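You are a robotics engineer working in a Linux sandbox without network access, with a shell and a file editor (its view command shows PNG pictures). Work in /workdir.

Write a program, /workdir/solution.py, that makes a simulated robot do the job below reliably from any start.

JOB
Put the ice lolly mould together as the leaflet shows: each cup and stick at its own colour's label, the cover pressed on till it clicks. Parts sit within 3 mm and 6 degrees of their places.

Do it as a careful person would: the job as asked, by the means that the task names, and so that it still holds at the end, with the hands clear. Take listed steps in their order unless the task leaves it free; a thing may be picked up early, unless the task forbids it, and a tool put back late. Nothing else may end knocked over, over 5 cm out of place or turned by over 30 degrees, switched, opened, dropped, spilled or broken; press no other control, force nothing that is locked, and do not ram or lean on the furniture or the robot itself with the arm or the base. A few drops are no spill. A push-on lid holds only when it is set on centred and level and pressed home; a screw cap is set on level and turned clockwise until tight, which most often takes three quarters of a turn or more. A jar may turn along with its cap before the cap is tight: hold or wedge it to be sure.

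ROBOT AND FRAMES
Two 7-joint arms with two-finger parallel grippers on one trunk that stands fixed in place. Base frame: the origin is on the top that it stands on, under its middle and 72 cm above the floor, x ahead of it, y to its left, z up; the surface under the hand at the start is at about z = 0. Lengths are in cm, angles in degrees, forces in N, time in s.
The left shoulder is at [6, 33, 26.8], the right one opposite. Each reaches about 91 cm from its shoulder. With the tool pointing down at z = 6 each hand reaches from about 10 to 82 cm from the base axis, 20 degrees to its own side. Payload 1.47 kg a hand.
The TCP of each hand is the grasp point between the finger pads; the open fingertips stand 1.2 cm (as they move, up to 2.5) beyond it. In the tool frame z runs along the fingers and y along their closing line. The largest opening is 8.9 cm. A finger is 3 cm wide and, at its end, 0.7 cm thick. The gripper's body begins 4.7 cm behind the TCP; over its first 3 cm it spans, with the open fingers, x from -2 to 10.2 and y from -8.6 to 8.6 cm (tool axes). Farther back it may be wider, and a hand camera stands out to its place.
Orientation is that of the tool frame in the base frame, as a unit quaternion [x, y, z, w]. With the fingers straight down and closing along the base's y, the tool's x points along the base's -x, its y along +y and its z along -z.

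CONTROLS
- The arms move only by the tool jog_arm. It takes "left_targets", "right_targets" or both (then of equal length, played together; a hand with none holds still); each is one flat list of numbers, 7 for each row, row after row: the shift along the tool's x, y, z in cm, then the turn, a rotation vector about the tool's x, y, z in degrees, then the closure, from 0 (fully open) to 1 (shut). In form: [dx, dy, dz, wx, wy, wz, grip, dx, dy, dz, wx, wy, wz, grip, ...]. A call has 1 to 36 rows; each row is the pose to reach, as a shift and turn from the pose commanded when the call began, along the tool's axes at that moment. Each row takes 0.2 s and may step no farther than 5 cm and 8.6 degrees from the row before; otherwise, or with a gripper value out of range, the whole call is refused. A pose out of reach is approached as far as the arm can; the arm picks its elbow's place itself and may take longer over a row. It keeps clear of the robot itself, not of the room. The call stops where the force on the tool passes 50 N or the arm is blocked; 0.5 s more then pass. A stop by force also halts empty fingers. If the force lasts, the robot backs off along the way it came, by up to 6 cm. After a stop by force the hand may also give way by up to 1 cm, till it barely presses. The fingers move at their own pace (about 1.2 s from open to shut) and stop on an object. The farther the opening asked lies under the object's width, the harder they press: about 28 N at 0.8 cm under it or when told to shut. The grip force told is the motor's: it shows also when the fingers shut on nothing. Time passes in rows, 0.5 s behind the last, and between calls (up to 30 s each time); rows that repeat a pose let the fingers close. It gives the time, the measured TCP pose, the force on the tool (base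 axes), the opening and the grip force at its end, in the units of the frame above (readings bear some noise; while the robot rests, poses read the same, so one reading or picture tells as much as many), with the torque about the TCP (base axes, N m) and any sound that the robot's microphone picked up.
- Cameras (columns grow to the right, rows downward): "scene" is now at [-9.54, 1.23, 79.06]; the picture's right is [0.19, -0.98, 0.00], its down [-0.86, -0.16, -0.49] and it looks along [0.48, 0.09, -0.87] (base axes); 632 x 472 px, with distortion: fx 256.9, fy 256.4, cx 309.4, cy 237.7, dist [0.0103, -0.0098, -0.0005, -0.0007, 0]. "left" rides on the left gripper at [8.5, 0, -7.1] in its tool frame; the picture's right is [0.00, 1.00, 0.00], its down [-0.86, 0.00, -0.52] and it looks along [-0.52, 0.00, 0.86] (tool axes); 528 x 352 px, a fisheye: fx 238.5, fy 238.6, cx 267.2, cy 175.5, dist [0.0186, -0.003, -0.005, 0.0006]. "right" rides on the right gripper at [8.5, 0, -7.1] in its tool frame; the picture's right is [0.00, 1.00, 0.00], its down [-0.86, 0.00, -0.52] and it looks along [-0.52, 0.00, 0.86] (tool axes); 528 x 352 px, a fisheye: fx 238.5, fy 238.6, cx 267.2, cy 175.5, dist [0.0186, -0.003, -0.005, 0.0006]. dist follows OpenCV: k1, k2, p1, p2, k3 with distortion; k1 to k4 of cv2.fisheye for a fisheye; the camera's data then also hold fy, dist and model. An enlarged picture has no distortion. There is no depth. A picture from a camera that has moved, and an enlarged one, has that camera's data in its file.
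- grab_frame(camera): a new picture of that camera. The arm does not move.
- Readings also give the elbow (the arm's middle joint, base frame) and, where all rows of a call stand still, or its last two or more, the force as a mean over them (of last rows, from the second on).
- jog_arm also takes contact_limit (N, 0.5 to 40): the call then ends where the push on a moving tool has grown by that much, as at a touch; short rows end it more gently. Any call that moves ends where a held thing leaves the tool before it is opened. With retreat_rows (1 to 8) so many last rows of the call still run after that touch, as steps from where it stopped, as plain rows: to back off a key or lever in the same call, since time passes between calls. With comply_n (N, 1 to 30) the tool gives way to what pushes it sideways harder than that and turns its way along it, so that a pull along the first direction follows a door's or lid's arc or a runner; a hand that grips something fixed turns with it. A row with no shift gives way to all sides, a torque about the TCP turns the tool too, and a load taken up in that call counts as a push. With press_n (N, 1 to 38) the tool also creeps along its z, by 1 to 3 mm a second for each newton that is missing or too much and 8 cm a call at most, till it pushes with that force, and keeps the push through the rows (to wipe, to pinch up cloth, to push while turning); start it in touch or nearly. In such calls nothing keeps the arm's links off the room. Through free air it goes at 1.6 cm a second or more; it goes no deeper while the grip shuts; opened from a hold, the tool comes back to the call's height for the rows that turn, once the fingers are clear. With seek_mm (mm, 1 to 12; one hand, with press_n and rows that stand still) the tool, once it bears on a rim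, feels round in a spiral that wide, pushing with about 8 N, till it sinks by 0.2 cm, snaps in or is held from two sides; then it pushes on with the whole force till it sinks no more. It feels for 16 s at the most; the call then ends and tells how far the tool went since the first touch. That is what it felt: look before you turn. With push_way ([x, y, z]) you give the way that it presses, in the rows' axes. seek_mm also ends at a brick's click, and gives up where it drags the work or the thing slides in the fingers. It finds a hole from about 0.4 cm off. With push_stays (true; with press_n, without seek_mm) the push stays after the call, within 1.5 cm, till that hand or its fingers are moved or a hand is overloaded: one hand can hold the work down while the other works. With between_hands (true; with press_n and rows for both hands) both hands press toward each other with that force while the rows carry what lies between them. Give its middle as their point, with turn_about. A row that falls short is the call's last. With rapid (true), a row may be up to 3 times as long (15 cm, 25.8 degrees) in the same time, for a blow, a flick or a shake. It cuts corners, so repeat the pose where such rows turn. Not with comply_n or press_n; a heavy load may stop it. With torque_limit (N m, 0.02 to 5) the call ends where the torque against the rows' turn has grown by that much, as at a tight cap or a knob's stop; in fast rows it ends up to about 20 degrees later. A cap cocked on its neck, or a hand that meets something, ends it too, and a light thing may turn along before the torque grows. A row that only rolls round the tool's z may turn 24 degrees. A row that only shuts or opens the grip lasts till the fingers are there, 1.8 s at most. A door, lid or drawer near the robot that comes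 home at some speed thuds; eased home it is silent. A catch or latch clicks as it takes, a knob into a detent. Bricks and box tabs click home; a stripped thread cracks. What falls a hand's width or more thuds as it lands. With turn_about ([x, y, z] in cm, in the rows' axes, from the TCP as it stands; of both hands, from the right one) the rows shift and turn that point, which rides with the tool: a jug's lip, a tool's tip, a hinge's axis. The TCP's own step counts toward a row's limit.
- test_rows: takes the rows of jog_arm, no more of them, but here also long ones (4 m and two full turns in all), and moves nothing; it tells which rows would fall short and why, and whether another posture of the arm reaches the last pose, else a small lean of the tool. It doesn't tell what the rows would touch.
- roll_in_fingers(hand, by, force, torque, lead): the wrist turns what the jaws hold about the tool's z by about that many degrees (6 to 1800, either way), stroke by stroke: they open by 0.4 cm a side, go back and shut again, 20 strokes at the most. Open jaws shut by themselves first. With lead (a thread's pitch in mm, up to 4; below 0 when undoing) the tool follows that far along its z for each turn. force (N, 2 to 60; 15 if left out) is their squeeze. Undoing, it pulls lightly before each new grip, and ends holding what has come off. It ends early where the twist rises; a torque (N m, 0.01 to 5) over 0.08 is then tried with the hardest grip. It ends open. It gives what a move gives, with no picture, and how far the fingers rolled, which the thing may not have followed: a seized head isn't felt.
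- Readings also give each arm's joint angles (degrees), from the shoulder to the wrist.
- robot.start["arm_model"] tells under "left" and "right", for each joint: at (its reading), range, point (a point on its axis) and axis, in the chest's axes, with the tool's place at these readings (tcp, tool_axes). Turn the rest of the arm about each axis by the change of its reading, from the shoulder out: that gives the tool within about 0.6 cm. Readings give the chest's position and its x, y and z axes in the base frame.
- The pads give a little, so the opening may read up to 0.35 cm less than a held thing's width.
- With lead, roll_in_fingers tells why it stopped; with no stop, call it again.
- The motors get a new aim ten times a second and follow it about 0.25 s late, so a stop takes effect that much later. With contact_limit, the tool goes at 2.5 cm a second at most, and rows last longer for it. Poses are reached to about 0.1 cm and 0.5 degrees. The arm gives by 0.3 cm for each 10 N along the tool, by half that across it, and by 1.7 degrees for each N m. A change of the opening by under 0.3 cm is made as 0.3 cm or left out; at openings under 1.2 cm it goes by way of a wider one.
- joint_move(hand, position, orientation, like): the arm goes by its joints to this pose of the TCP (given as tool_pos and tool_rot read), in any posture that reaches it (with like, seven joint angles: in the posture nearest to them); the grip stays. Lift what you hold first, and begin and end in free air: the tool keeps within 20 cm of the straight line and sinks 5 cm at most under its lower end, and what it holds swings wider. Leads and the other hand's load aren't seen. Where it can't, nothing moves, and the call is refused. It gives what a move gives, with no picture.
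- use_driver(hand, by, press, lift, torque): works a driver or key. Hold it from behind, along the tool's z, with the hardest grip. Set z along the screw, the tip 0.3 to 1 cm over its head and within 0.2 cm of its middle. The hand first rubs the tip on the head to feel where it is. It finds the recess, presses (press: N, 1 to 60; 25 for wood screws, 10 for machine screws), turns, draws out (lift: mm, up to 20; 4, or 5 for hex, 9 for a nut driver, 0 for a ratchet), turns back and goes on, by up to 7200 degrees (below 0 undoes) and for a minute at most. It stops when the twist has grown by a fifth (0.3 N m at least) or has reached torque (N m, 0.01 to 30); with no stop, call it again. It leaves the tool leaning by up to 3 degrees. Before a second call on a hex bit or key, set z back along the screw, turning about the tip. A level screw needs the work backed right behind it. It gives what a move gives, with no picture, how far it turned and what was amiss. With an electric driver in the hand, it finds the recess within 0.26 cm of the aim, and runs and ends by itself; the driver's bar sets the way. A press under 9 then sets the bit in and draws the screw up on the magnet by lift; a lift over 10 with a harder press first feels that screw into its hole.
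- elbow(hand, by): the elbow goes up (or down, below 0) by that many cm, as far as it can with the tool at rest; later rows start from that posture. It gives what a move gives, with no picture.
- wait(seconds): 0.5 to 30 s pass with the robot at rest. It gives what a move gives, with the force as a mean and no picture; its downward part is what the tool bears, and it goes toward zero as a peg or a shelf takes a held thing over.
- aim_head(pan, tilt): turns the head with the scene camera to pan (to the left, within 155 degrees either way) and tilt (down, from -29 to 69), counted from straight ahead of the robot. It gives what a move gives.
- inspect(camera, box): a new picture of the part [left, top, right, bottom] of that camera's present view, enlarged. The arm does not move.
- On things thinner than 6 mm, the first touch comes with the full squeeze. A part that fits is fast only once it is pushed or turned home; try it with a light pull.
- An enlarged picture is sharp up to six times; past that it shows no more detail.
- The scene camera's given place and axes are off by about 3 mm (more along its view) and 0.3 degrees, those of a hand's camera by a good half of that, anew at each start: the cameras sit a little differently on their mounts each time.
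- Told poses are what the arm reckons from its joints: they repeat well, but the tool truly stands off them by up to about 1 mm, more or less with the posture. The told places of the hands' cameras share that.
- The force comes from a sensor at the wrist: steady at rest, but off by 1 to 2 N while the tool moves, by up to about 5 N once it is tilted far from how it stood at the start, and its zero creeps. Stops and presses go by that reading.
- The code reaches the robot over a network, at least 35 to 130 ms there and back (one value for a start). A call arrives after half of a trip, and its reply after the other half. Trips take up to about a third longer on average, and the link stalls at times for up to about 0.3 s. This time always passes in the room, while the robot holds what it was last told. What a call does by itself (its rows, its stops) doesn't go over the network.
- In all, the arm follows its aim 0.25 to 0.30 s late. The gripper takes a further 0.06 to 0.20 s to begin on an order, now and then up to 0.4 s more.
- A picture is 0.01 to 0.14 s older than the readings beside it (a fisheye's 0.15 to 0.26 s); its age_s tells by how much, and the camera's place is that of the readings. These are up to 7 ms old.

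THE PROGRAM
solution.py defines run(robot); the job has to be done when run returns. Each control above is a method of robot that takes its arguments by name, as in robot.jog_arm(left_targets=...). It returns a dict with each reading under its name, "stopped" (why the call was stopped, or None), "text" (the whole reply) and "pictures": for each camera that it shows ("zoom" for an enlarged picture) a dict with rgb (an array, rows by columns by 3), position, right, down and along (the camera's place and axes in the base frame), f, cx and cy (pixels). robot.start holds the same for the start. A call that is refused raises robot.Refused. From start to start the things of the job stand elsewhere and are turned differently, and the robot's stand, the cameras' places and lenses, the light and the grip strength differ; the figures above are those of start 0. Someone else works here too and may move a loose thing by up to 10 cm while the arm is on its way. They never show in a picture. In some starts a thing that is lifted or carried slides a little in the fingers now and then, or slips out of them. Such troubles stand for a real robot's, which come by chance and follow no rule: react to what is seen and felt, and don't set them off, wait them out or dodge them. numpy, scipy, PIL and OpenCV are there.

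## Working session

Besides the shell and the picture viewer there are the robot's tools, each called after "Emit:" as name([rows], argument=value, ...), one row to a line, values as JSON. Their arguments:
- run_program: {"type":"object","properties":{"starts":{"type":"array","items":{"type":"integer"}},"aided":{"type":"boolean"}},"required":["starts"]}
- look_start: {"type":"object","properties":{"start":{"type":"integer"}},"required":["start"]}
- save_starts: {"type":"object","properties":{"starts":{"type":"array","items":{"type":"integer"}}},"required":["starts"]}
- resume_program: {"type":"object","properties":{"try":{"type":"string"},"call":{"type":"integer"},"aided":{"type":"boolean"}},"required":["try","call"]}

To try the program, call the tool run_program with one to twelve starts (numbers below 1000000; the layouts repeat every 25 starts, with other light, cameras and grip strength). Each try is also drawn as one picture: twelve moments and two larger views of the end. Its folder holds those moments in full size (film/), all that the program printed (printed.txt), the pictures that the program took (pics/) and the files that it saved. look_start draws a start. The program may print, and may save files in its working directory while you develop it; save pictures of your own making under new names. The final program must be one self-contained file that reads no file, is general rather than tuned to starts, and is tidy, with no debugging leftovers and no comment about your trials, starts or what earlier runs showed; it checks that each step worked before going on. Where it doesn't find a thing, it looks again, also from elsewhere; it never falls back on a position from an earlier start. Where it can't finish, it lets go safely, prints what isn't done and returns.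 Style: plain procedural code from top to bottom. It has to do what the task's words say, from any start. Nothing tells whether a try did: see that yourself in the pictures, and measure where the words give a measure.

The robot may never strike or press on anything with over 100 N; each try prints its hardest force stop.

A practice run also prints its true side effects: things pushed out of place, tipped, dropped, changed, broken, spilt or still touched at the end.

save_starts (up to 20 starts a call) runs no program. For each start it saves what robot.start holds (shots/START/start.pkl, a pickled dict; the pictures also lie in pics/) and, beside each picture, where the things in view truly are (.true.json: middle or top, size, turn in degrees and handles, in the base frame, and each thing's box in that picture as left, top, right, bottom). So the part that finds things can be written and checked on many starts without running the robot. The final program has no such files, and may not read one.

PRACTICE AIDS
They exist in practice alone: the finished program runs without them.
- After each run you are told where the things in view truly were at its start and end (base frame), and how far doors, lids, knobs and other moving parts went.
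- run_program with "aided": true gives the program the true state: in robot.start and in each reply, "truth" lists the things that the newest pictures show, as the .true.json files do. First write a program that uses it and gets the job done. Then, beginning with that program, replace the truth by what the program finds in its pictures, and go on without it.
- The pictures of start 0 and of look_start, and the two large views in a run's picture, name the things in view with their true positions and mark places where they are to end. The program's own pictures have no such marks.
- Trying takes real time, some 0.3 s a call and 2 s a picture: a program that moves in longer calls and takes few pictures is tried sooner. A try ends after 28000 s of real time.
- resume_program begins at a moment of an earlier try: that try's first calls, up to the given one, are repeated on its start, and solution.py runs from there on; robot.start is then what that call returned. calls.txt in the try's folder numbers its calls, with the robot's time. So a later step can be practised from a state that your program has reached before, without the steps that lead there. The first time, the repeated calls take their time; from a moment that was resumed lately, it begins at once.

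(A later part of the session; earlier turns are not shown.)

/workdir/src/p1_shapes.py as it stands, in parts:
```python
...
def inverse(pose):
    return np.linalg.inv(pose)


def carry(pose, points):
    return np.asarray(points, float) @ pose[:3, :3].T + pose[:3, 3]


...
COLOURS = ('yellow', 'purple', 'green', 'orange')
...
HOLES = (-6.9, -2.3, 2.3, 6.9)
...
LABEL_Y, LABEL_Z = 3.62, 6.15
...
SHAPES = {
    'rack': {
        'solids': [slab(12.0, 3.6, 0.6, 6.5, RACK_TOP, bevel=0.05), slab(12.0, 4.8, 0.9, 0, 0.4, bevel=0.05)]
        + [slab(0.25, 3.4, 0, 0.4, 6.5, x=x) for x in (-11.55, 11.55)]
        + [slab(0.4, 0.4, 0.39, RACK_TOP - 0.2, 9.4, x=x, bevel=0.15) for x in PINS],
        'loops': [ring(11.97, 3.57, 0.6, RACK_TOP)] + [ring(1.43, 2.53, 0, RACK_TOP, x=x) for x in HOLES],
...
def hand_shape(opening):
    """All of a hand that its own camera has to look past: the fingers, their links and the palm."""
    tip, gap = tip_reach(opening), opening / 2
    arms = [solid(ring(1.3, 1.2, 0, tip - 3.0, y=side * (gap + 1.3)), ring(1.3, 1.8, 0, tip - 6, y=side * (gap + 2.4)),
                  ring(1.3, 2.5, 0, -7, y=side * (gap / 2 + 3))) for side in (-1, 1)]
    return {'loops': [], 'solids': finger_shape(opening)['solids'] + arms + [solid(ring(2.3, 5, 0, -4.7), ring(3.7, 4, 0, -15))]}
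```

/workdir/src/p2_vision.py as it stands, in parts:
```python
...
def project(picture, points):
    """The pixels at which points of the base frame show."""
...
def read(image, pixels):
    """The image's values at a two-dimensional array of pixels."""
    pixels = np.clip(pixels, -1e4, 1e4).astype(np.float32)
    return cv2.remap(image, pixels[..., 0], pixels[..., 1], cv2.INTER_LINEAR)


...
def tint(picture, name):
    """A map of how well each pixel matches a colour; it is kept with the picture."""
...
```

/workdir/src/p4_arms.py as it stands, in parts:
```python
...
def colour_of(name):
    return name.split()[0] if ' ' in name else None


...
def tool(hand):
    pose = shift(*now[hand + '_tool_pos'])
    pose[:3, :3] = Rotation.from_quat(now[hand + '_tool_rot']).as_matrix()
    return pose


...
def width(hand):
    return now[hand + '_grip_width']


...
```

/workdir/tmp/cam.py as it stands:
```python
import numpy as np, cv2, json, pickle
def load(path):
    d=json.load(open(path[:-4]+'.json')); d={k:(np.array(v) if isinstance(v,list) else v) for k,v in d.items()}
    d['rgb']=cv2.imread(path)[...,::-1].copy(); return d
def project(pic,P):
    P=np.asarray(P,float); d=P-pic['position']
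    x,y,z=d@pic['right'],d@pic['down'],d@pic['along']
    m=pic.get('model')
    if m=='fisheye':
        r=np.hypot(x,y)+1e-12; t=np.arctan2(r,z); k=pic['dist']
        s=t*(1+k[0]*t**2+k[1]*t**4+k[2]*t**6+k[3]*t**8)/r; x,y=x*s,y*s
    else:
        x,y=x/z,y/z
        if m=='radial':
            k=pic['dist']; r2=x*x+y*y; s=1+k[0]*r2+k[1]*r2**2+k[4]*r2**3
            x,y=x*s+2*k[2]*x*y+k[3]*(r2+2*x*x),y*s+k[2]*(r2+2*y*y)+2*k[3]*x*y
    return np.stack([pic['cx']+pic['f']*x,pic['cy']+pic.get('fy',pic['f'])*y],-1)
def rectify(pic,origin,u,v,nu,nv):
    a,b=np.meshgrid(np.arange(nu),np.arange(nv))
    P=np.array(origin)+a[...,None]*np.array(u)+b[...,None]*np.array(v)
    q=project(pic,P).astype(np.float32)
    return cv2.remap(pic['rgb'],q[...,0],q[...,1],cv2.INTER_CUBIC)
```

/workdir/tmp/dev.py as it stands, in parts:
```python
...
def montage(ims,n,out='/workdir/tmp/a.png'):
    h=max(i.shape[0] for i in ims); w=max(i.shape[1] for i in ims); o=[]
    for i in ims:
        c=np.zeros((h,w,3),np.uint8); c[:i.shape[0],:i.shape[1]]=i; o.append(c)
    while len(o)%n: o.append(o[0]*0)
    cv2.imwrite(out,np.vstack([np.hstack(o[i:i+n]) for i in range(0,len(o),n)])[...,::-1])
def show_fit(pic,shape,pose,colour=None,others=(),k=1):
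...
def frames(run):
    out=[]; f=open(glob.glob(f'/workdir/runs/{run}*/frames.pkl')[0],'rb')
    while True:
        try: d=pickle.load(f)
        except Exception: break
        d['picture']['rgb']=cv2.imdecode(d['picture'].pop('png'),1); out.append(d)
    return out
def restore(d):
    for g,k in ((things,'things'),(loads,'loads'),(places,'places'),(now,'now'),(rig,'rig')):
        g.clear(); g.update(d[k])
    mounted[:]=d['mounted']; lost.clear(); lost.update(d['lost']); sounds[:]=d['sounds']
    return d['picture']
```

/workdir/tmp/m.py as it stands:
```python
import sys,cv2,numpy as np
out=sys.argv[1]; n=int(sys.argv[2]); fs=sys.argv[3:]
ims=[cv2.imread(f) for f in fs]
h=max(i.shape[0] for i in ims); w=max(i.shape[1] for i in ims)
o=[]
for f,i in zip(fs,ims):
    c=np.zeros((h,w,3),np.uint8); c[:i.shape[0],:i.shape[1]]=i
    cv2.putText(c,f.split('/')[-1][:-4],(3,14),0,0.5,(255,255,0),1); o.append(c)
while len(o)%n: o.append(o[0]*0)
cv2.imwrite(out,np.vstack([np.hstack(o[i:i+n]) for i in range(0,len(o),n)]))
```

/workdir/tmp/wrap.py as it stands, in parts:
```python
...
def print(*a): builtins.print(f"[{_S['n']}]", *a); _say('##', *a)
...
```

```bash
cd /workdir; grep -n -A45 "mount yellow stick" runs/011_start4/log.txt | head -75 | cut -c1-260
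```

```text
255:--- mount yellow stick
256---- pick_up yellow stick
257-122 t198 joint_move left (44.52 5.81 21.32 yaw 49.9 tilt 179.7) w 0.0 F [-0.1, 0.0, 0.0] q [25, 1, 10, 118, 0, 61, 85] dq 4 off [ 0.    0.01 -0.04] [0.1 0.2 0.2]  
258-123 t200 joint_move left (46.06 -9.50 22.71 yaw 0.5 tilt 179.7) w 0.0 F [0.0, -0.2, -0.6] q [42, 23, 6, 88, -2, 70, 49] dq 1 off [-0.06 -0.03 -0.06] [ 0.1  0.2 -0.1]  
259-124 t202 jog_arm left (46.15 -9.41 22.79 yaw 0.5 tilt 179.8) w 3.0 F [0.1, 0.1, -0.2] q [42, 22, 6, 88, -2, 70, 48]  off [0.03 0.06 0.02] [-0.1  0.1 -0.1]  
260-125 picture #38 left wide f 238
261-      locate yellow stick (45.65 -9.19 0.54 yaw 89.8 tilt 0.0) share 0.86 err -0.25 0.11 -0.06 ang 0.2 truetilt 0 0.2s
262-126 t204 jog_arm left (45.63 -9.24 13.23 yaw -0.0 tilt 179.6) w 3.0 F [0.0, -0.1, 0.2] q [42, 26, 6, 98, -3, 56, 49]  off [-0.01 -0.01  0.02] [ 0.  -0.2  0.1]  
263-127 picture #39 left zoom f 825
264-      refit yellow stick (45.71 -9.16 0.53 yaw 90.2 tilt 0.0) share 0.98 moved 0.06 0.4 err -0.19 0.14 -0.07 ang 0.2 truetilt 0
265-128 t206 jog_arm left (45.73 -9.21 13.23 yaw 0.0 tilt 179.8) w 3.0 F [0.1, -0.1, 0.0] q [42, 26, 6, 98, -3, 56, 49]  off [ 0.01 -0.06  0.02] [ 0.  -0.  -0.1]  
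266-129 t208 jog_arm left (45.68 -9.05 9.22 yaw 0.0 tilt 179.8) w 3.0 F [0.3, 0.0, 0.1] q [42, 30, 6, 100, -3, 51, 49] guarded off [-0.02  0.05  0.02] [ 0.1  0.2 -0.3]  
267-130 t210 jog_arm left (45.71 -9.16 9.19 yaw 0.3 tilt 179.8) w 1.0 F [0.3, 0.2, 0.1] q [42, 30, 6, 100, -3, 51, 49]  off [ 0.01 -0.06 -0.01] [0.1 0.2 0. ]  
268-131 t212 jog_arm left (45.61 -9.06 23.12 yaw 0.3 tilt 179.7) w 1.0 F [0.2, -0.3, -0.2] q [41, 21, 6, 89, -2, 70, 48]  off [-0.05  0.01  0.01] [-0.   0.2  0. ]  
269---- put_in left
270-132 t214 joint_move left (39.12 10.94 23.13 yaw 10.3 tilt 179.9) w 1.0 F [0.2, -0.1, -0.1] q [32, -14, 1, 131, 0, 63, 44] dq 0 off [-0.02  0.06 -0.03] [-0.  -0.   0.2]  
271---- check_grip left
272-133 picture #40 left zoom f 639
273-      fit yellow (39.02 10.99 14.59 yaw 100.5 tilt 1.1) share 0.95 step [0.07 0.11 0.12] [1.2 0.1 0.3] err -0.20 0.11 0.09 ang 1.2 truetilt 0
274-      fit yellow (39.02 10.99 14.59 yaw 100.5 tilt 1.1) share 0.95 step [0.07 0.11 0.92] [1.2 0.1 0.3] err -0.21 0.11 0.09 ang 1.2 truetilt 0
275-      fit yellow (39.02 10.99 14.59 yaw 100.4 tilt 1.1) share 0.97 step [0.06 1.09 0.2 ] [9.2 0.1 0.3] err -0.20 0.11 0.09 ang 1.2 truetilt 0
276-      fit yellow (39.02 10.99 14.59 yaw 100.5 tilt 1.1) share 0.97 step [ 0.07 -0.87  0.17] [-6.8  0.1  0.3] err -0.20 0.11 0.09 ang 1.2 truetilt 0
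277-134 picture #41 left wide f 238
278-      locate rack (37.60 19.85 -0.01 yaw -79.9 tilt 0.1) share 0.81 err -0.10 0.05 -0.01 ang 0.1 truetilt 0 0.3s
279-135 t216 jog_arm left (38.74 12.93 23.02 yaw 9.9 tilt 178.8) w 1.0 F [0.1, -0.2, -0.2] q [32, -17, 0, 134, -1, 62, 42]  off [-0.02  0.03 -0.04] [-0.  -0.1  0.2]  
280-136 t218 jog_arm left (38.74 12.90 18.59 yaw 9.9 tilt 178.8) w 1.0 F [0.1, 0.2, -0.2] q [31, -14, 1, 139, -1, 54, 42] guarded off [ 0.   -0.04  0.01] [ 0.  -0.2  0.2]  
281---- check_grip left
282-137 picture #42 left zoom f 630
283-      fit yellow (39.57 13.15 9.93 yaw 100.3 tilt 7.1) share 0.78 step [ 0.02 -0.76 -0.12] [-6.9 -0.1  0.3] err 0.06 0.16 -0.10 ang 7.2 truetilt 1
284-      fit yellow (39.56 13.15 9.93 yaw 100.2 tilt 7.1) share 0.79 step [ 0.01 -0.74  0.68] [-6.9 -0.1  0.2] err 0.05 0.16 -0.10 ang 7.2 truetilt 1
285-      fit yellow (39.57 13.15 9.93 yaw 100.3 tilt 7.1) share 0.78 step [ 0.02  0.25 -0.16] [ 1.1 -0.1  0.2] err 0.06 0.16 -0.10 ang 7.2 truetilt 1
286-      fit yellow (39.56 13.15 9.94 yaw 100.3 tilt 7.1) share 0.76 step [ 0.01 -1.75  0.06] [-14.9  -0.    0.3] err 0.06 0.16 -0.10 ang 7.2 truetilt 1
287-138 picture #43 left zoom f 461
288-      refit rack (37.57 19.85 -0.02 yaw -80.0 tilt 0.1) share 0.86 moved 0.03 0.1 err -0.13 0.05 -0.02 ang 0.1 truetilt 0
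289-139 t220 jog_arm left (38.98 13.03 18.77 yaw 9.4 tilt 174.1) w 1.0 F [0.2, 0.4, -0.2] q [31, -10, -2, 134, 4, 61, 37]  off [-0.   -0.01  0.08] [-0.2 -0.2  0. ]  
290-140 t222 jog_arm left (38.97 13.04 17.47 yaw 9.4 tilt 174.2) w 1.0 F [0.4, 0.1, 0.2] q [31, -9, -2, 135, 4, 58, 36] guarded off [0. 0. 0.] [0. 0. 0.] stopped in row 6 (left hand): the force on the tool changed by as much 
291-## Trying again: the yellow stick stopped 5.0 cm short of its place.
292-141 t223 jog_arm left (39.03 13.03 23.23 yaw 9.4 tilt 174.0) w 1.0 F [0.3, 0.3, -0.7] q [31, -12, -2, 129, 4, 68, 37]  off [ 0.06 -0.01  0.05] [ 0.1  0.2 -0. ]  
293:--- mount yellow stick
294---- put_in left
295-142 t224 joint_move left (39.29 10.90 23.20 yaw 9.4 tilt 174.0) w 1.0 F [0.2, 0.3, -0.5] q [32, -10, 0, 126, 4, 68, 39] dq 0 off [ 0.02 -0.03  0.  ] [ 0.   0.1 -0.1]  
296---- check_grip left
297-143 picture #44 left zoom f 637
298-      fit yellow (38.37 10.83 14.71 yaw 99.8 tilt 6.9) share 0.97 step [0.  0.7 0.2] [ 6.9  0.1 -0.1] err -0.24 0.07 0.07 ang 9.1 truetilt 6
299-      fit yellow (38.36 10.83 14.70 yaw 99.7 tilt 6.9) share 0.97 step [0.   0.61 0.99] [ 6.8  0.1 -0.1] err -0.25 0.07 0.07 ang 9.1 truetilt 6
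300-      fit yellow (38.37 10.83 14.71 yaw 99.8 tilt 6.9) share 0.97 step [0.01 1.66 0.37] [14.8  0.  -0.1] err -0.24 0.07 0.07 ang 9.1 truetilt 6
301-      fit yellow (38.36 10.83 14.71 yaw 99.8 tilt 6.9) share 0.98 step [-0.01 -0.28  0.16] [-1.1  0.2 -0.1] err -0.24 0.07 0.07 ang 9.1 truetilt 6
302-144 picture #45 left wide f 238
303-      locate rack (37.63 19.84 -0.01 yaw -79.8 tilt 0.1) share 0.82 err -0.17 0.04 -0.01 ang 0.2 truetilt 0 0.4s
304-145 t226 jog_arm left (38.76 12.92 23.05 yaw 10.0 tilt 179.1) w 1.0 F [0.1, -0.1, -0.5] q [31, -17, 1, 134, 0, 62, 42]  off [ 0.03 -0.04  0.01] [-0.   0.2 -0. ]  
305-146 t228 jog_arm left (38.74 12.92 18.56 yaw 9.9 tilt 179.1) w 1.0 F [0.1, -0.1, -0.1] q [30, -14, 1, 139, 0, 54, 42] guarded off [-0.   -0.05  0.03] [-0.   0.2 -0.1]  
306---- check_grip left
307-147 picture #46 left zoom f 635
308-      fit yellow (39.60 13.18 9.89 yaw 100.3 tilt 7.4) share 0.74 step [-0.   -0.79 -0.13] [-7.4  0.   0.1] err 0.07 0.09 -0.15 ang 7.5 truetilt 1
309-      fit yellow (39.60 13.18 9.89 yaw 100.3 tilt 7.4) share 0.71 step [-0.   -0.78  0.67] [-7.4 -0.   0.1] err 0.07 0.09 -0.15 ang 7.5 truetilt 1
310-      fit yellow (39.60 13.18 9.89 yaw 100.3 tilt 7.4) share 0.75 step [ 0.01  0.22 -0.18] [ 0.6 -0.1  0.1] err 0.07 0.09 -0.15 ang 7.5 truetilt 1
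311-      fit yellow (39.60 13.18 9.89 yaw 100.3 tilt 7.4) share 0.73 step [-0.01 -1.78  0.06] [-15.4   0.1   0.1] err 0.07 0.09 -0.14 ang 7.5 truetilt 1
312-148 picture #47 left zoom f 461
313-      refit rack (37.59 19.84 -0.04 yaw -80.0 tilt 0.0) share 0.85 moved 0.05 0.2 err -0.21 0.04 -0.04 ang 0.1 truetilt 0
314-149 t230 jog_arm left (39.04 13.02 18.70 yaw 9.8 tilt 173.7) w 1.0 F [0.1, -0.1, -0.3] q [30, -9, -1, 133, 4, 61, 37]  off [ 0.01 -0.02  0.02] [-0.   0.1  0.1]  
315-150 t232 jog_arm left (39.11 12.98 17.48 yaw 9.8 tilt 173.8) w 1.0 F [0.3, 0.1, 0.5] q [30, -8, -1, 134, 4, 59, 37] guarded off [0. 0. 0.] [-0.  0. -0.] stopped in row 6 (left hand): the force on the tool changed by as much 
316-## Trying again: the yellow stick stopped 5.0 cm short of its place.
317-151 t233 jog_arm left (39.03 13.07 23.21 yaw 9.8 tilt 173.8) w 1.0 F [0.3, 0.1, -0.4] q [30, -12, -1, 128, 4, 69, 37]  off [-0.08  0.09  0.01] [-0.  0. -0.]  
318:--- mount yellow stick
319---- put_in left
320-152 t234 joint_move left (39.32 10.89 23.21 yaw 9.8 tilt 173.7) w 1.0 F [0.3, 0.2, -0.1] q [31, -10, 1, 126, 4, 69, 39] dq 0 off [-0.   -0.03 -0.  ] [ 0.  -0.1  0.1]  
321---- check_grip left
322-153 picture #48 left zoom f 638
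323-      fit yellow (38.32 10.78 14.73 yaw 100.0 tilt 7.4) share 0.96 step [-0.02  0.8   0.23] [ 7.5 -0.1 -0.1] err -0.26 0.12 -0.01 ang 9.5 truetilt 6
324-      fit yellow (38.32 10.78 14.72 yaw 100.1 tilt 7.4) share 0.96 step [-0.03  0.71  1.03] [ 7.5 -0.1 -0.1] err -0.26 0.12 -0.01 ang 9.5 truetilt 6
325-      fit yellow (38.32 10.78 14.73 yaw 100.0 tilt 7.4) share 0.96 step [-0.02  1.76  0.42] [15.5 -0.1 -0.1] err -0.26 0.12 -0.01 ang 9.5 truetilt 6
326-      fit yellow (38.32 10.78 14.73 yaw 100.1 tilt 7.4) share 0.96 step [-0.03 -0.18  0.18] [-0.5 -0.  -0.1] err -0.26 0.12 -0.01 ang 9.5 truetilt 6
327-154 picture #49 left wide f 238
328-      locate rack (37.68 19.82 0.00 yaw -79.8 tilt 0.0) share 0.82 err -0.12 0.02 0.00 ang 0.2 truetilt 0 0.4s
329-155 t236 jog_arm left (38.79 12.98 23.10 yaw 9.8 tilt 178.7) w 1.0 F [0.1, 0.3, -0.1] q [30, -17, 2, 134, 0, 62, 42]  off [-0.04  0.01  0.05] [ 0.1 -0.3  0. ]  
```

```bash
cd /workdir && head -60 runs/011_start3/log.txt | cut -c1-200; python tmp/m.py tmp/a.png 3 $(ls runs/011_start3/pics/0[01]*.png | sed -n 4,9p)
```

```text
      fit dark (36.80 14.07 31.85 yaw 180.0 tilt 179.9) share 0.50 step [-0.2   0.22  0.02] [-0. -0.  0.] 
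      fit dark (38.70 -25.18 33.96 yaw 179.9 tilt 180.0) share 0.61 step [-0.01  0.21 -0.03] [ 0.  0. -0.] 
      locate leaflet (62.90 13.78 -0.00 yaw -88.9 tilt 0.0) share 0.89 err -1.00 -0.22 -0.00 ang 0.1 truetilt 0 0.3s
--- survey rack
1 t3 joint_move left (41.99 25.89 50.94 yaw -155.4 tilt 169.8) w 8.88 F [0.0, -0.2, -0.7] q [34, -22, -16, 93, -7, 98, -138] dq 0 off [ 0.05 -0.09 -0.04] [ 0.   0.1 -0. ]  
2 t4 joint_move left (35.21 36.32 66.00 yaw -133.5 tilt 159.7) w 8.88 F [0.5, 0.3, -1.2] q [9, -18, -9, 61, -4, 117, -138] dq 1 off [ 0.   -0.03 -0.  ] [-0.1  0.   0.1]  
3 t6 joint_move left (22.79 39.12 73.94 yaw -114.6 tilt 150.1) w 8.88 F [0.8, -0.2, -1.1] q [-17, -15, 0, 30, -2, 135, -138] dq 3 off [ 0.04  0.04 -0.04] [ 0.   0.1 -0.3]  
4 t8 joint_move right (40.00 -29.00 52.00 yaw 167.3 tilt 170.1) w 8.88 F [-0.1, 0.1, 0.0] q [20, -24, -9, 93, -4, 101, -157] dq 1 off [-0.01  0.01  0.  ] [ 0.1  0.2 -0.3]  
5 t10 joint_move right (34.07 -31.90 66.21 yaw 156.5 tilt 159.9) w 8.88 F [-0.2, 0.1, 0.3] q [10, -20, -4, 62, -2, 118, -154] dq 0 off [ 0.01 -0.    0.01] [ 0. -0.  0.]  
6 t11 joint_move right (23.81 -32.98 74.03 yaw 146.3 tilt 150.0) w 8.88 F [0.4, -0.1, -0.7] q [8, -14, -1, 28, -5, 136, -148] dq 8 off [0.03 0.03 0.04] [-0.  -0.   0.1]  
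7 picture #1 scene zoom f 688
      locate rack (43.86 13.56 -0.02 yaw -82.4 tilt 0.0) share 0.94 err -1.14 -0.34 -0.02 ang 0.6 truetilt 0 0.4s
      locate yellow cup None share 0.00  0.1s
      locate purple cup None share 0.00  0.0s
      locate green cup None share 0.00  0.1s
      locate orange cup (40.73 -23.52 2.11 yaw 131.4 tilt 84.1) share 0.28 err 7.16 -77.36 -1.66 ang 116.3 truetilt 0 0.1s
      locate cover (29.96 5.76 -0.01 yaw -91.5 tilt 0.0) share 0.85 err -0.94 -0.34 -0.01 ang 0.5 truetilt 0 0.2s
      locate yellow stick (44.06 -13.16 0.59 yaw 74.8 tilt 0.0) share 1.00 err -0.84 -0.26 -0.01 ang 0.8 truetilt 0 0.1s
      locate purple stick (41.29 -22.76 0.59 yaw 74.7 tilt 0.0) share 0.96 err -0.91 -0.26 -0.01 ang 0.7 truetilt 0 0.1s
      locate green stick (45.22 -8.32 0.60 yaw 74.8 tilt 0.0) share 0.96 err -1.08 -0.22 0.00 ang 0.8 truetilt 0 0.1s
      locate orange stick (42.74 -18.00 0.59 yaw 75.3 tilt 0.0) share 0.94 err -0.86 -0.30 -0.01 ang 1.3 truetilt 0 0.1s
      locate wood stand (43.25 -15.51 0.00 yaw -105.3 tilt 0.0) share 0.68  0.3s
8 picture #2 scene zoom f 676
      locate rack (43.90 13.56 -0.04 yaw -82.4 tilt 0.0) share 0.88 err -1.10 -0.34 -0.04 ang 0.6 truetilt 0 0.7s
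      locate yellow cup (53.37 41.75 -0.01 yaw 148.4 tilt 0.0) share 0.98 err -1.23 -0.45 -0.01 ang 1.6 truetilt 0 0.3s
      locate purple cup (27.80 37.48 -0.01 yaw 0.5 tilt 0.0) share 0.94 err -1.00 -0.42 -0.01 ang 0.5 truetilt 0 0.3s
      locate green cup (32.19 25.16 -0.01 yaw 77.0 tilt 0.0) share 0.86 err -1.01 -0.34 -0.01 ang 0.0 truetilt 0 0.2s
      locate orange cup (40.47 60.55 1.16 yaw -142.9 tilt 85.4) share 0.79 err 0.43 1.43 -2.70 ang 85.5 truetilt 0 0.1s
      locate cover (29.97 5.76 -0.01 yaw -91.5 tilt 0.0) share 0.86 err -0.93 -0.34 -0.01 ang 0.5 truetilt 0 0.3s
      locate yellow stick (44.06 -13.17 0.58 yaw 73.5 tilt 0.0) share 1.00 err -0.84 -0.27 -0.02 ang 0.5 truetilt 0 0.2s
      locate purple stick (41.31 -22.75 0.59 yaw 74.7 tilt 0.0) share 0.96 err -0.89 -0.25 -0.01 ang 0.7 truetilt 0 0.1s
      locate green stick (45.25 -8.33 0.60 yaw 74.5 tilt 0.0) share 0.95 err -1.05 -0.23 0.00 ang 0.5 truetilt 0 0.2s
      locate orange stick (42.79 -17.98 0.58 yaw 73.5 tilt 0.0) share 0.89 err -0.81 -0.28 -0.02 ang 0.5 truetilt 0 0.2s
      locate wood stand (43.26 -15.52 0.01 yaw -105.2 tilt 0.0) share 0.67  0.2s
9 picture #3 scene zoom f 735
      locate rack (43.89 13.54 -0.03 yaw -82.4 tilt 0.0) share 0.94 err -1.11 -0.36 -0.03 ang 0.6 truetilt 0 0.7s
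      locate yellow cup (53.38 41.75 -0.02 yaw 148.3 tilt 0.0) share 0.98 err -1.22 -0.45 -0.02 ang 1.7 truetilt 0 0.4s
      locate purple cup (27.81 37.49 -0.02 yaw 0.6 tilt 0.0) share 0.90 err -0.99 -0.41 -0.02 ang 0.4 truetilt 0 0.2s
      locate green cup (32.20 25.16 -0.01 yaw 76.9 tilt 0.0) share 0.84 err -1.00 -0.34 -0.01 ang 0.1 truetilt 0 0.2s
      locate orange cup (35.58 56.16 -0.01 yaw -136.3 tilt 0.0) share 1.00 err -1.12 -0.44 -0.01 ang 1.7 truetilt 0 0.1s
      locate cover (29.98 5.75 -0.01 yaw -91.4 tilt 0.0) share 0.85 err -0.92 -0.35 -0.01 ang 0.6 truetilt 0 0.4s
      locate yellow stick (44.06 -13.16 0.59 yaw 74.8 tilt 0.0) share 0.00 err -0.84 -0.26 -0.01 ang 0.8 truetilt 0 0.1s
      locate purple stick (41.29 -22.76 0.59 yaw 74.7 tilt 0.0) share 0.00 err -0.91 -0.26 -0.01 ang 0.7 truetilt 0 0.1s
      locate green stick (45.22 -8.32 0.60 yaw 74.8 tilt 0.0) share 0.00 err -1.08 -0.22 0.00 ang 0.8 truetilt 0 0.1s
      locate orange stick (42.74 -18.00 0.59 yaw 75.3 tilt 0.0) share 0.00 err -0.86 -0.30 -0.01 ang 1.3 truetilt 0 0.1s
--- find_places
10 picture #4 scene zoom f 1566
      locate rack (43.92 13.57 -0.07 yaw -82.4 tilt 0.0) share 0.85 err -1.08 -0.33 -0.07 ang 0.6 truetilt 0 0.7s
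11 t19 joint_move right (23.78 -33.00 74.02 yaw 143.5 tilt 150.0) w 8.88 F [0.1, 0.1, -0.1] q [7, -15, -1, 29, -5, 135, -145] dq 7 off [0.   0.01 0.03] [ 0.2  0.  -0.3]  
12 t21 joint_move left (43.39 35.81 63.55 yaw -83.7 tilt 160.2) w 8.88 F [0.9, -0.5, -0.9] q [-6, -10, 2, 60, 0, 109, -88] dq 3 off [ 0.06 -0.01 -0.1 ] [-0.2  0.1 -0. ]  
13 t23 joint_move left (53.75 24.46 43.40 yaw -48.9 tilt 169.9) w 8.88 F [0.2, -0.1, -0.4] q [6, -4, 4, 90, 0, 84, -38] dq 3 off [ 0.04 -0.04 -0.03] [-0.  -0.1 -0.1]  
14 t25 joint_move left (48.49 13.85 19.85 yaw -12.5 tilt 180.0) w 8.88 F [0.2, -0.2, 0.0] q [13, 1, 12, 121, 0, 58, 12] dq 11 off [-0.    0.02 -0.08] [-0.  -0.  -0.1]  
15 picture #5 left wide f 238
      locate rack (45.06 14.09 -0.07 yaw -82.3 tilt 0.0) share 0.85 err 0.06 0.19 -0.07 ang 0.7 truetilt 0 0.6s
16 t26 joint_move right (23.78 -33.01 74.03 yaw 141.6 tilt 150.2) w 8.88 F [0.1, 0.4, 0.0] q [7, -13, -1, 26, -4, 137, -144] dq 7 off [ 0.   -0.    0.04] [-0.2  0.1  0.2]  
17 t30 joint_move left (40.63 13.15 19.92 yaw -152.6 tilt 179.8) w 8.88 F [0.0, -0.3, -0.1] q [21, -12, 8, 134, 2, 57, -124] dq 1 off [ 0.03  0.01 -0.01] [-0.1  0.  -0.3]  
18 picture #6 left wide f 238
      locate rack (45.01 13.96 -0.09 yaw -82.5 tilt 0.0) share 0.82 err 0.01 0.06 -0.09 ang 0.5 truetilt 0 0.5s
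## Trying again: the labels cannot be read.
--- survey rack
```

View /workdir/tmp/a.png

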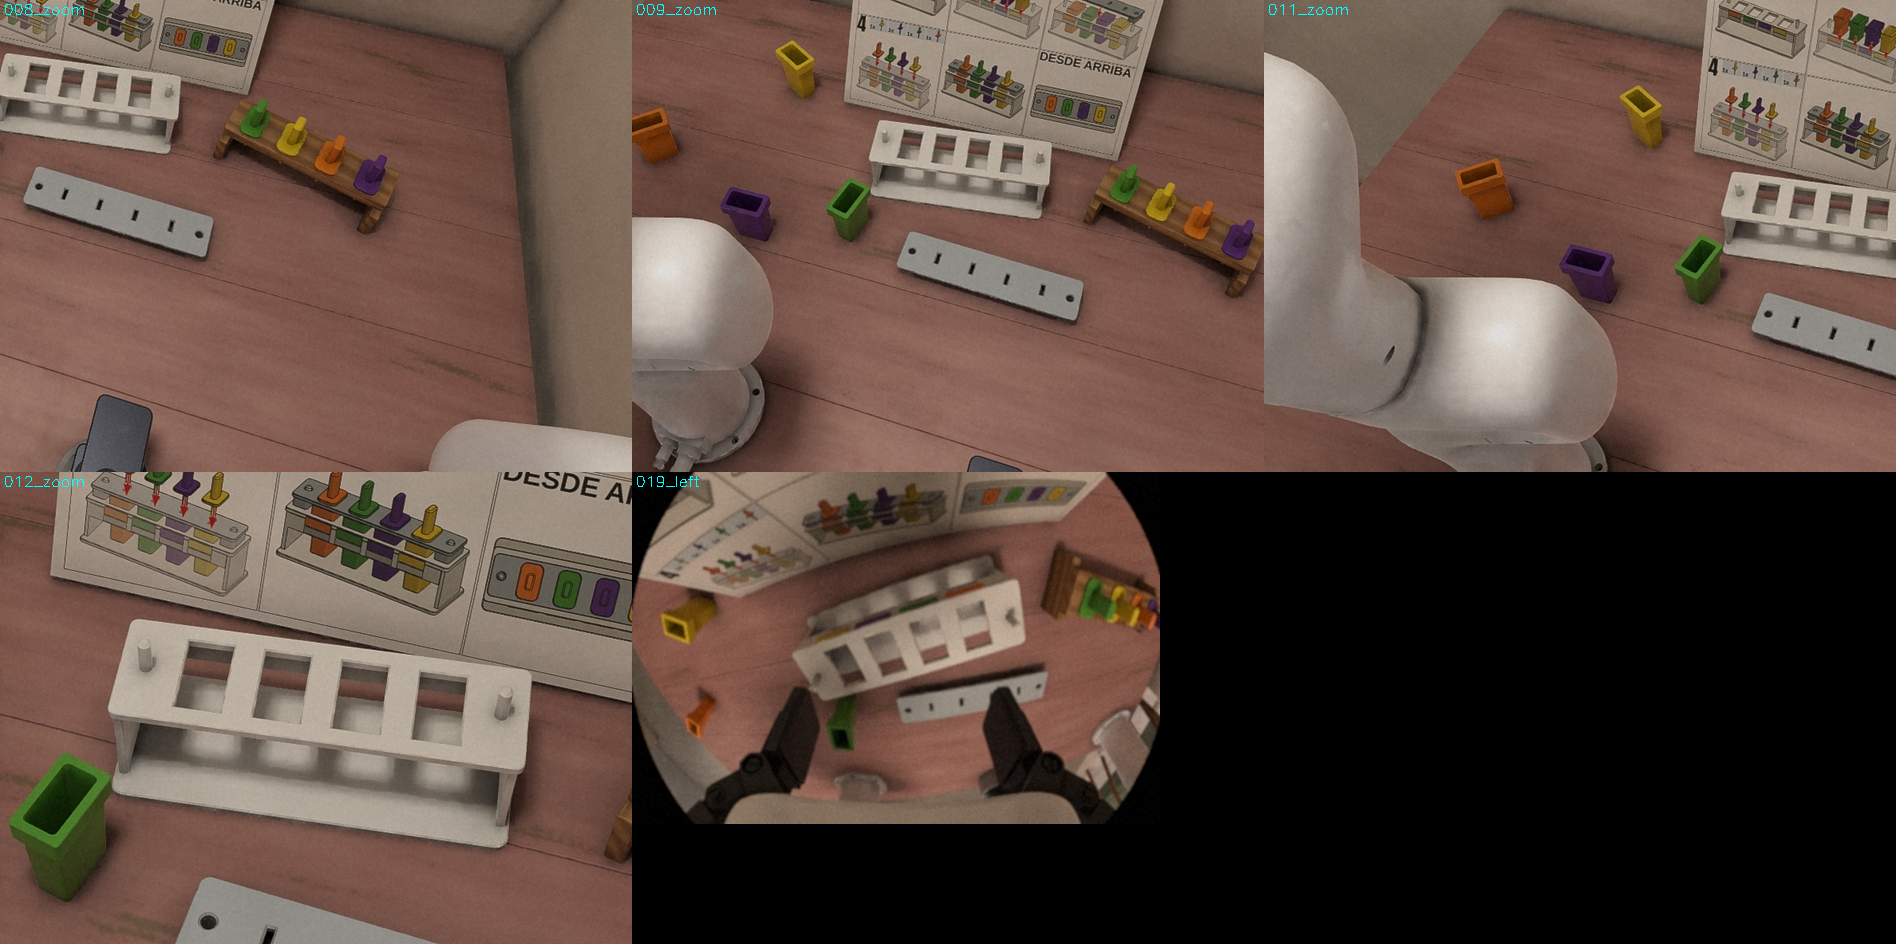

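```bash
cd /workdir && cat > tmp/a4.py <<'EOF'
exec(open('/workdir/tmp/dev.py').read())
ims=[]
for run,ks in (('011_start0',(4,5,6)),('011_start3',(5,)),('011_start4',(4,)),('011_start1',(4,5))):
    F=frames(run)
    for k in ks:
        d=F[k-1]; p=restore(d); rack=F[k]['things']['rack']
        side = np.sign(carry(inverse(rack), p['position'])[1])
        spots = carry(rack, [[(hole + x, side * LABEL_Y, LABEL_Z + z) for x in np.linspace(-1.4, 1.4, 9) for z in (-0.3, 0, 0.3)] for hole in HOLES])
        px=project(p,spots)
        print(run,k,d['camera'],{c:read(tint(p,c),px).mean(1).round(2).tolist() for c in COLOURS})
        K=4 if p.get('model')=='fisheye' else 2
        im=cv2.resize(p['rgb'],None,fx=K,fy=K,interpolation=cv2.INTER_CUBIC)
        for q in px.reshape(-1,2): cv2.circle(im,tuple(np.round((q+.5)*K-.5).astype(int)),1,(0,255,255),-1)
        c=(px.reshape(-1,2).mean(0)*K).astype(int)
        ims.append(im[max(c[1]-230,0):c[1]+230,max(c[0]-400,0):c[0]+400])
montage(ims,2)
F=frames('011_start4'); ims=[]
for k in (40,42,44):
    d=F[k-1]; p=restore(d); name,held=F[k]['loads']['left']
    ims.append(show_fit(p,SHAPES['stick'],tool('left')@held,colour_of(name),[(hand_shape(width('left')), tool('left'))],k=2)[100:700,230:830])
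montage(ims,3,'tmp/b.png')
EOF
python tmp/a4.py
```

```text
011_start0 4 scene {'yellow': [0.0, 0.0, 0.0, 0.4699999988079071], 'purple': [0.0, 0.0, 0.11999999731779099, 0.0], 'green': [0.0, 0.4699999988079071, 0.0, 0.0], 'orange': [0.2800000011920929, 0.0, 0.0, 0.0]}
011_start0 5 right {'yellow': [0.0, 0.0, 0.0, 0.0], 'purple': [0.0, 0.0, 0.0, 0.0], 'green': [0.0, 0.0, 0.0, 0.0], 'orange': [0.0, 0.0, 0.0, 0.0]}
011_start0 6 right {'yellow': [0.0, 0.019999999552965164, 0.0, 0.8700000047683716], 'purple': [0.0, 0.0, 0.5600000023841858, 0.0], 'green': [0.0, 0.6499999761581421, 0.0, 0.0], 'orange': [0.699999988079071, 0.0, 0.0, 0.0]}
011_start3 5 left {'yellow': [0.2199999988079071, 0.0, 0.07000000029802322, 0.0], 'purple': [0.0, 0.009999999776482582, 0.0, 0.0], 'green': [0.0, 0.0, 0.3400000035762787, 0.0], 'orange': [0.03999999910593033, 0.0, 0.0, 0.6800000071525574]}
011_start4 4 scene {'yellow': [0.0, 0.0, 0.0, 1.0], 'purple': [0.0, 0.0, 1.0, 0.0], 'green': [0.0, 1.0, 0.0, 0.0], 'orange': [1.0, 0.0, 0.0, 0.0]}
011_start1 4 scene {'yellow': [0.0, 0.0, 0.0, 0.0], 'purple': [0.0, 0.0, 0.0, 0.0], 'green': [0.0, 0.0, 0.0, 0.0], 'orange': [0.0, 0.0, 0.0, 0.0]}
011_start1 5 left {'yellow': [0.949999988079071, 0.0, 0.0, 0.0], 'purple': [0.0, 0.949999988079071, 0.0, 0.0], 'green': [0.0, 0.0, 1.0, 0.0], 'orange': [0.0, 0.0, 0.0, 0.9800000190734863]}
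```

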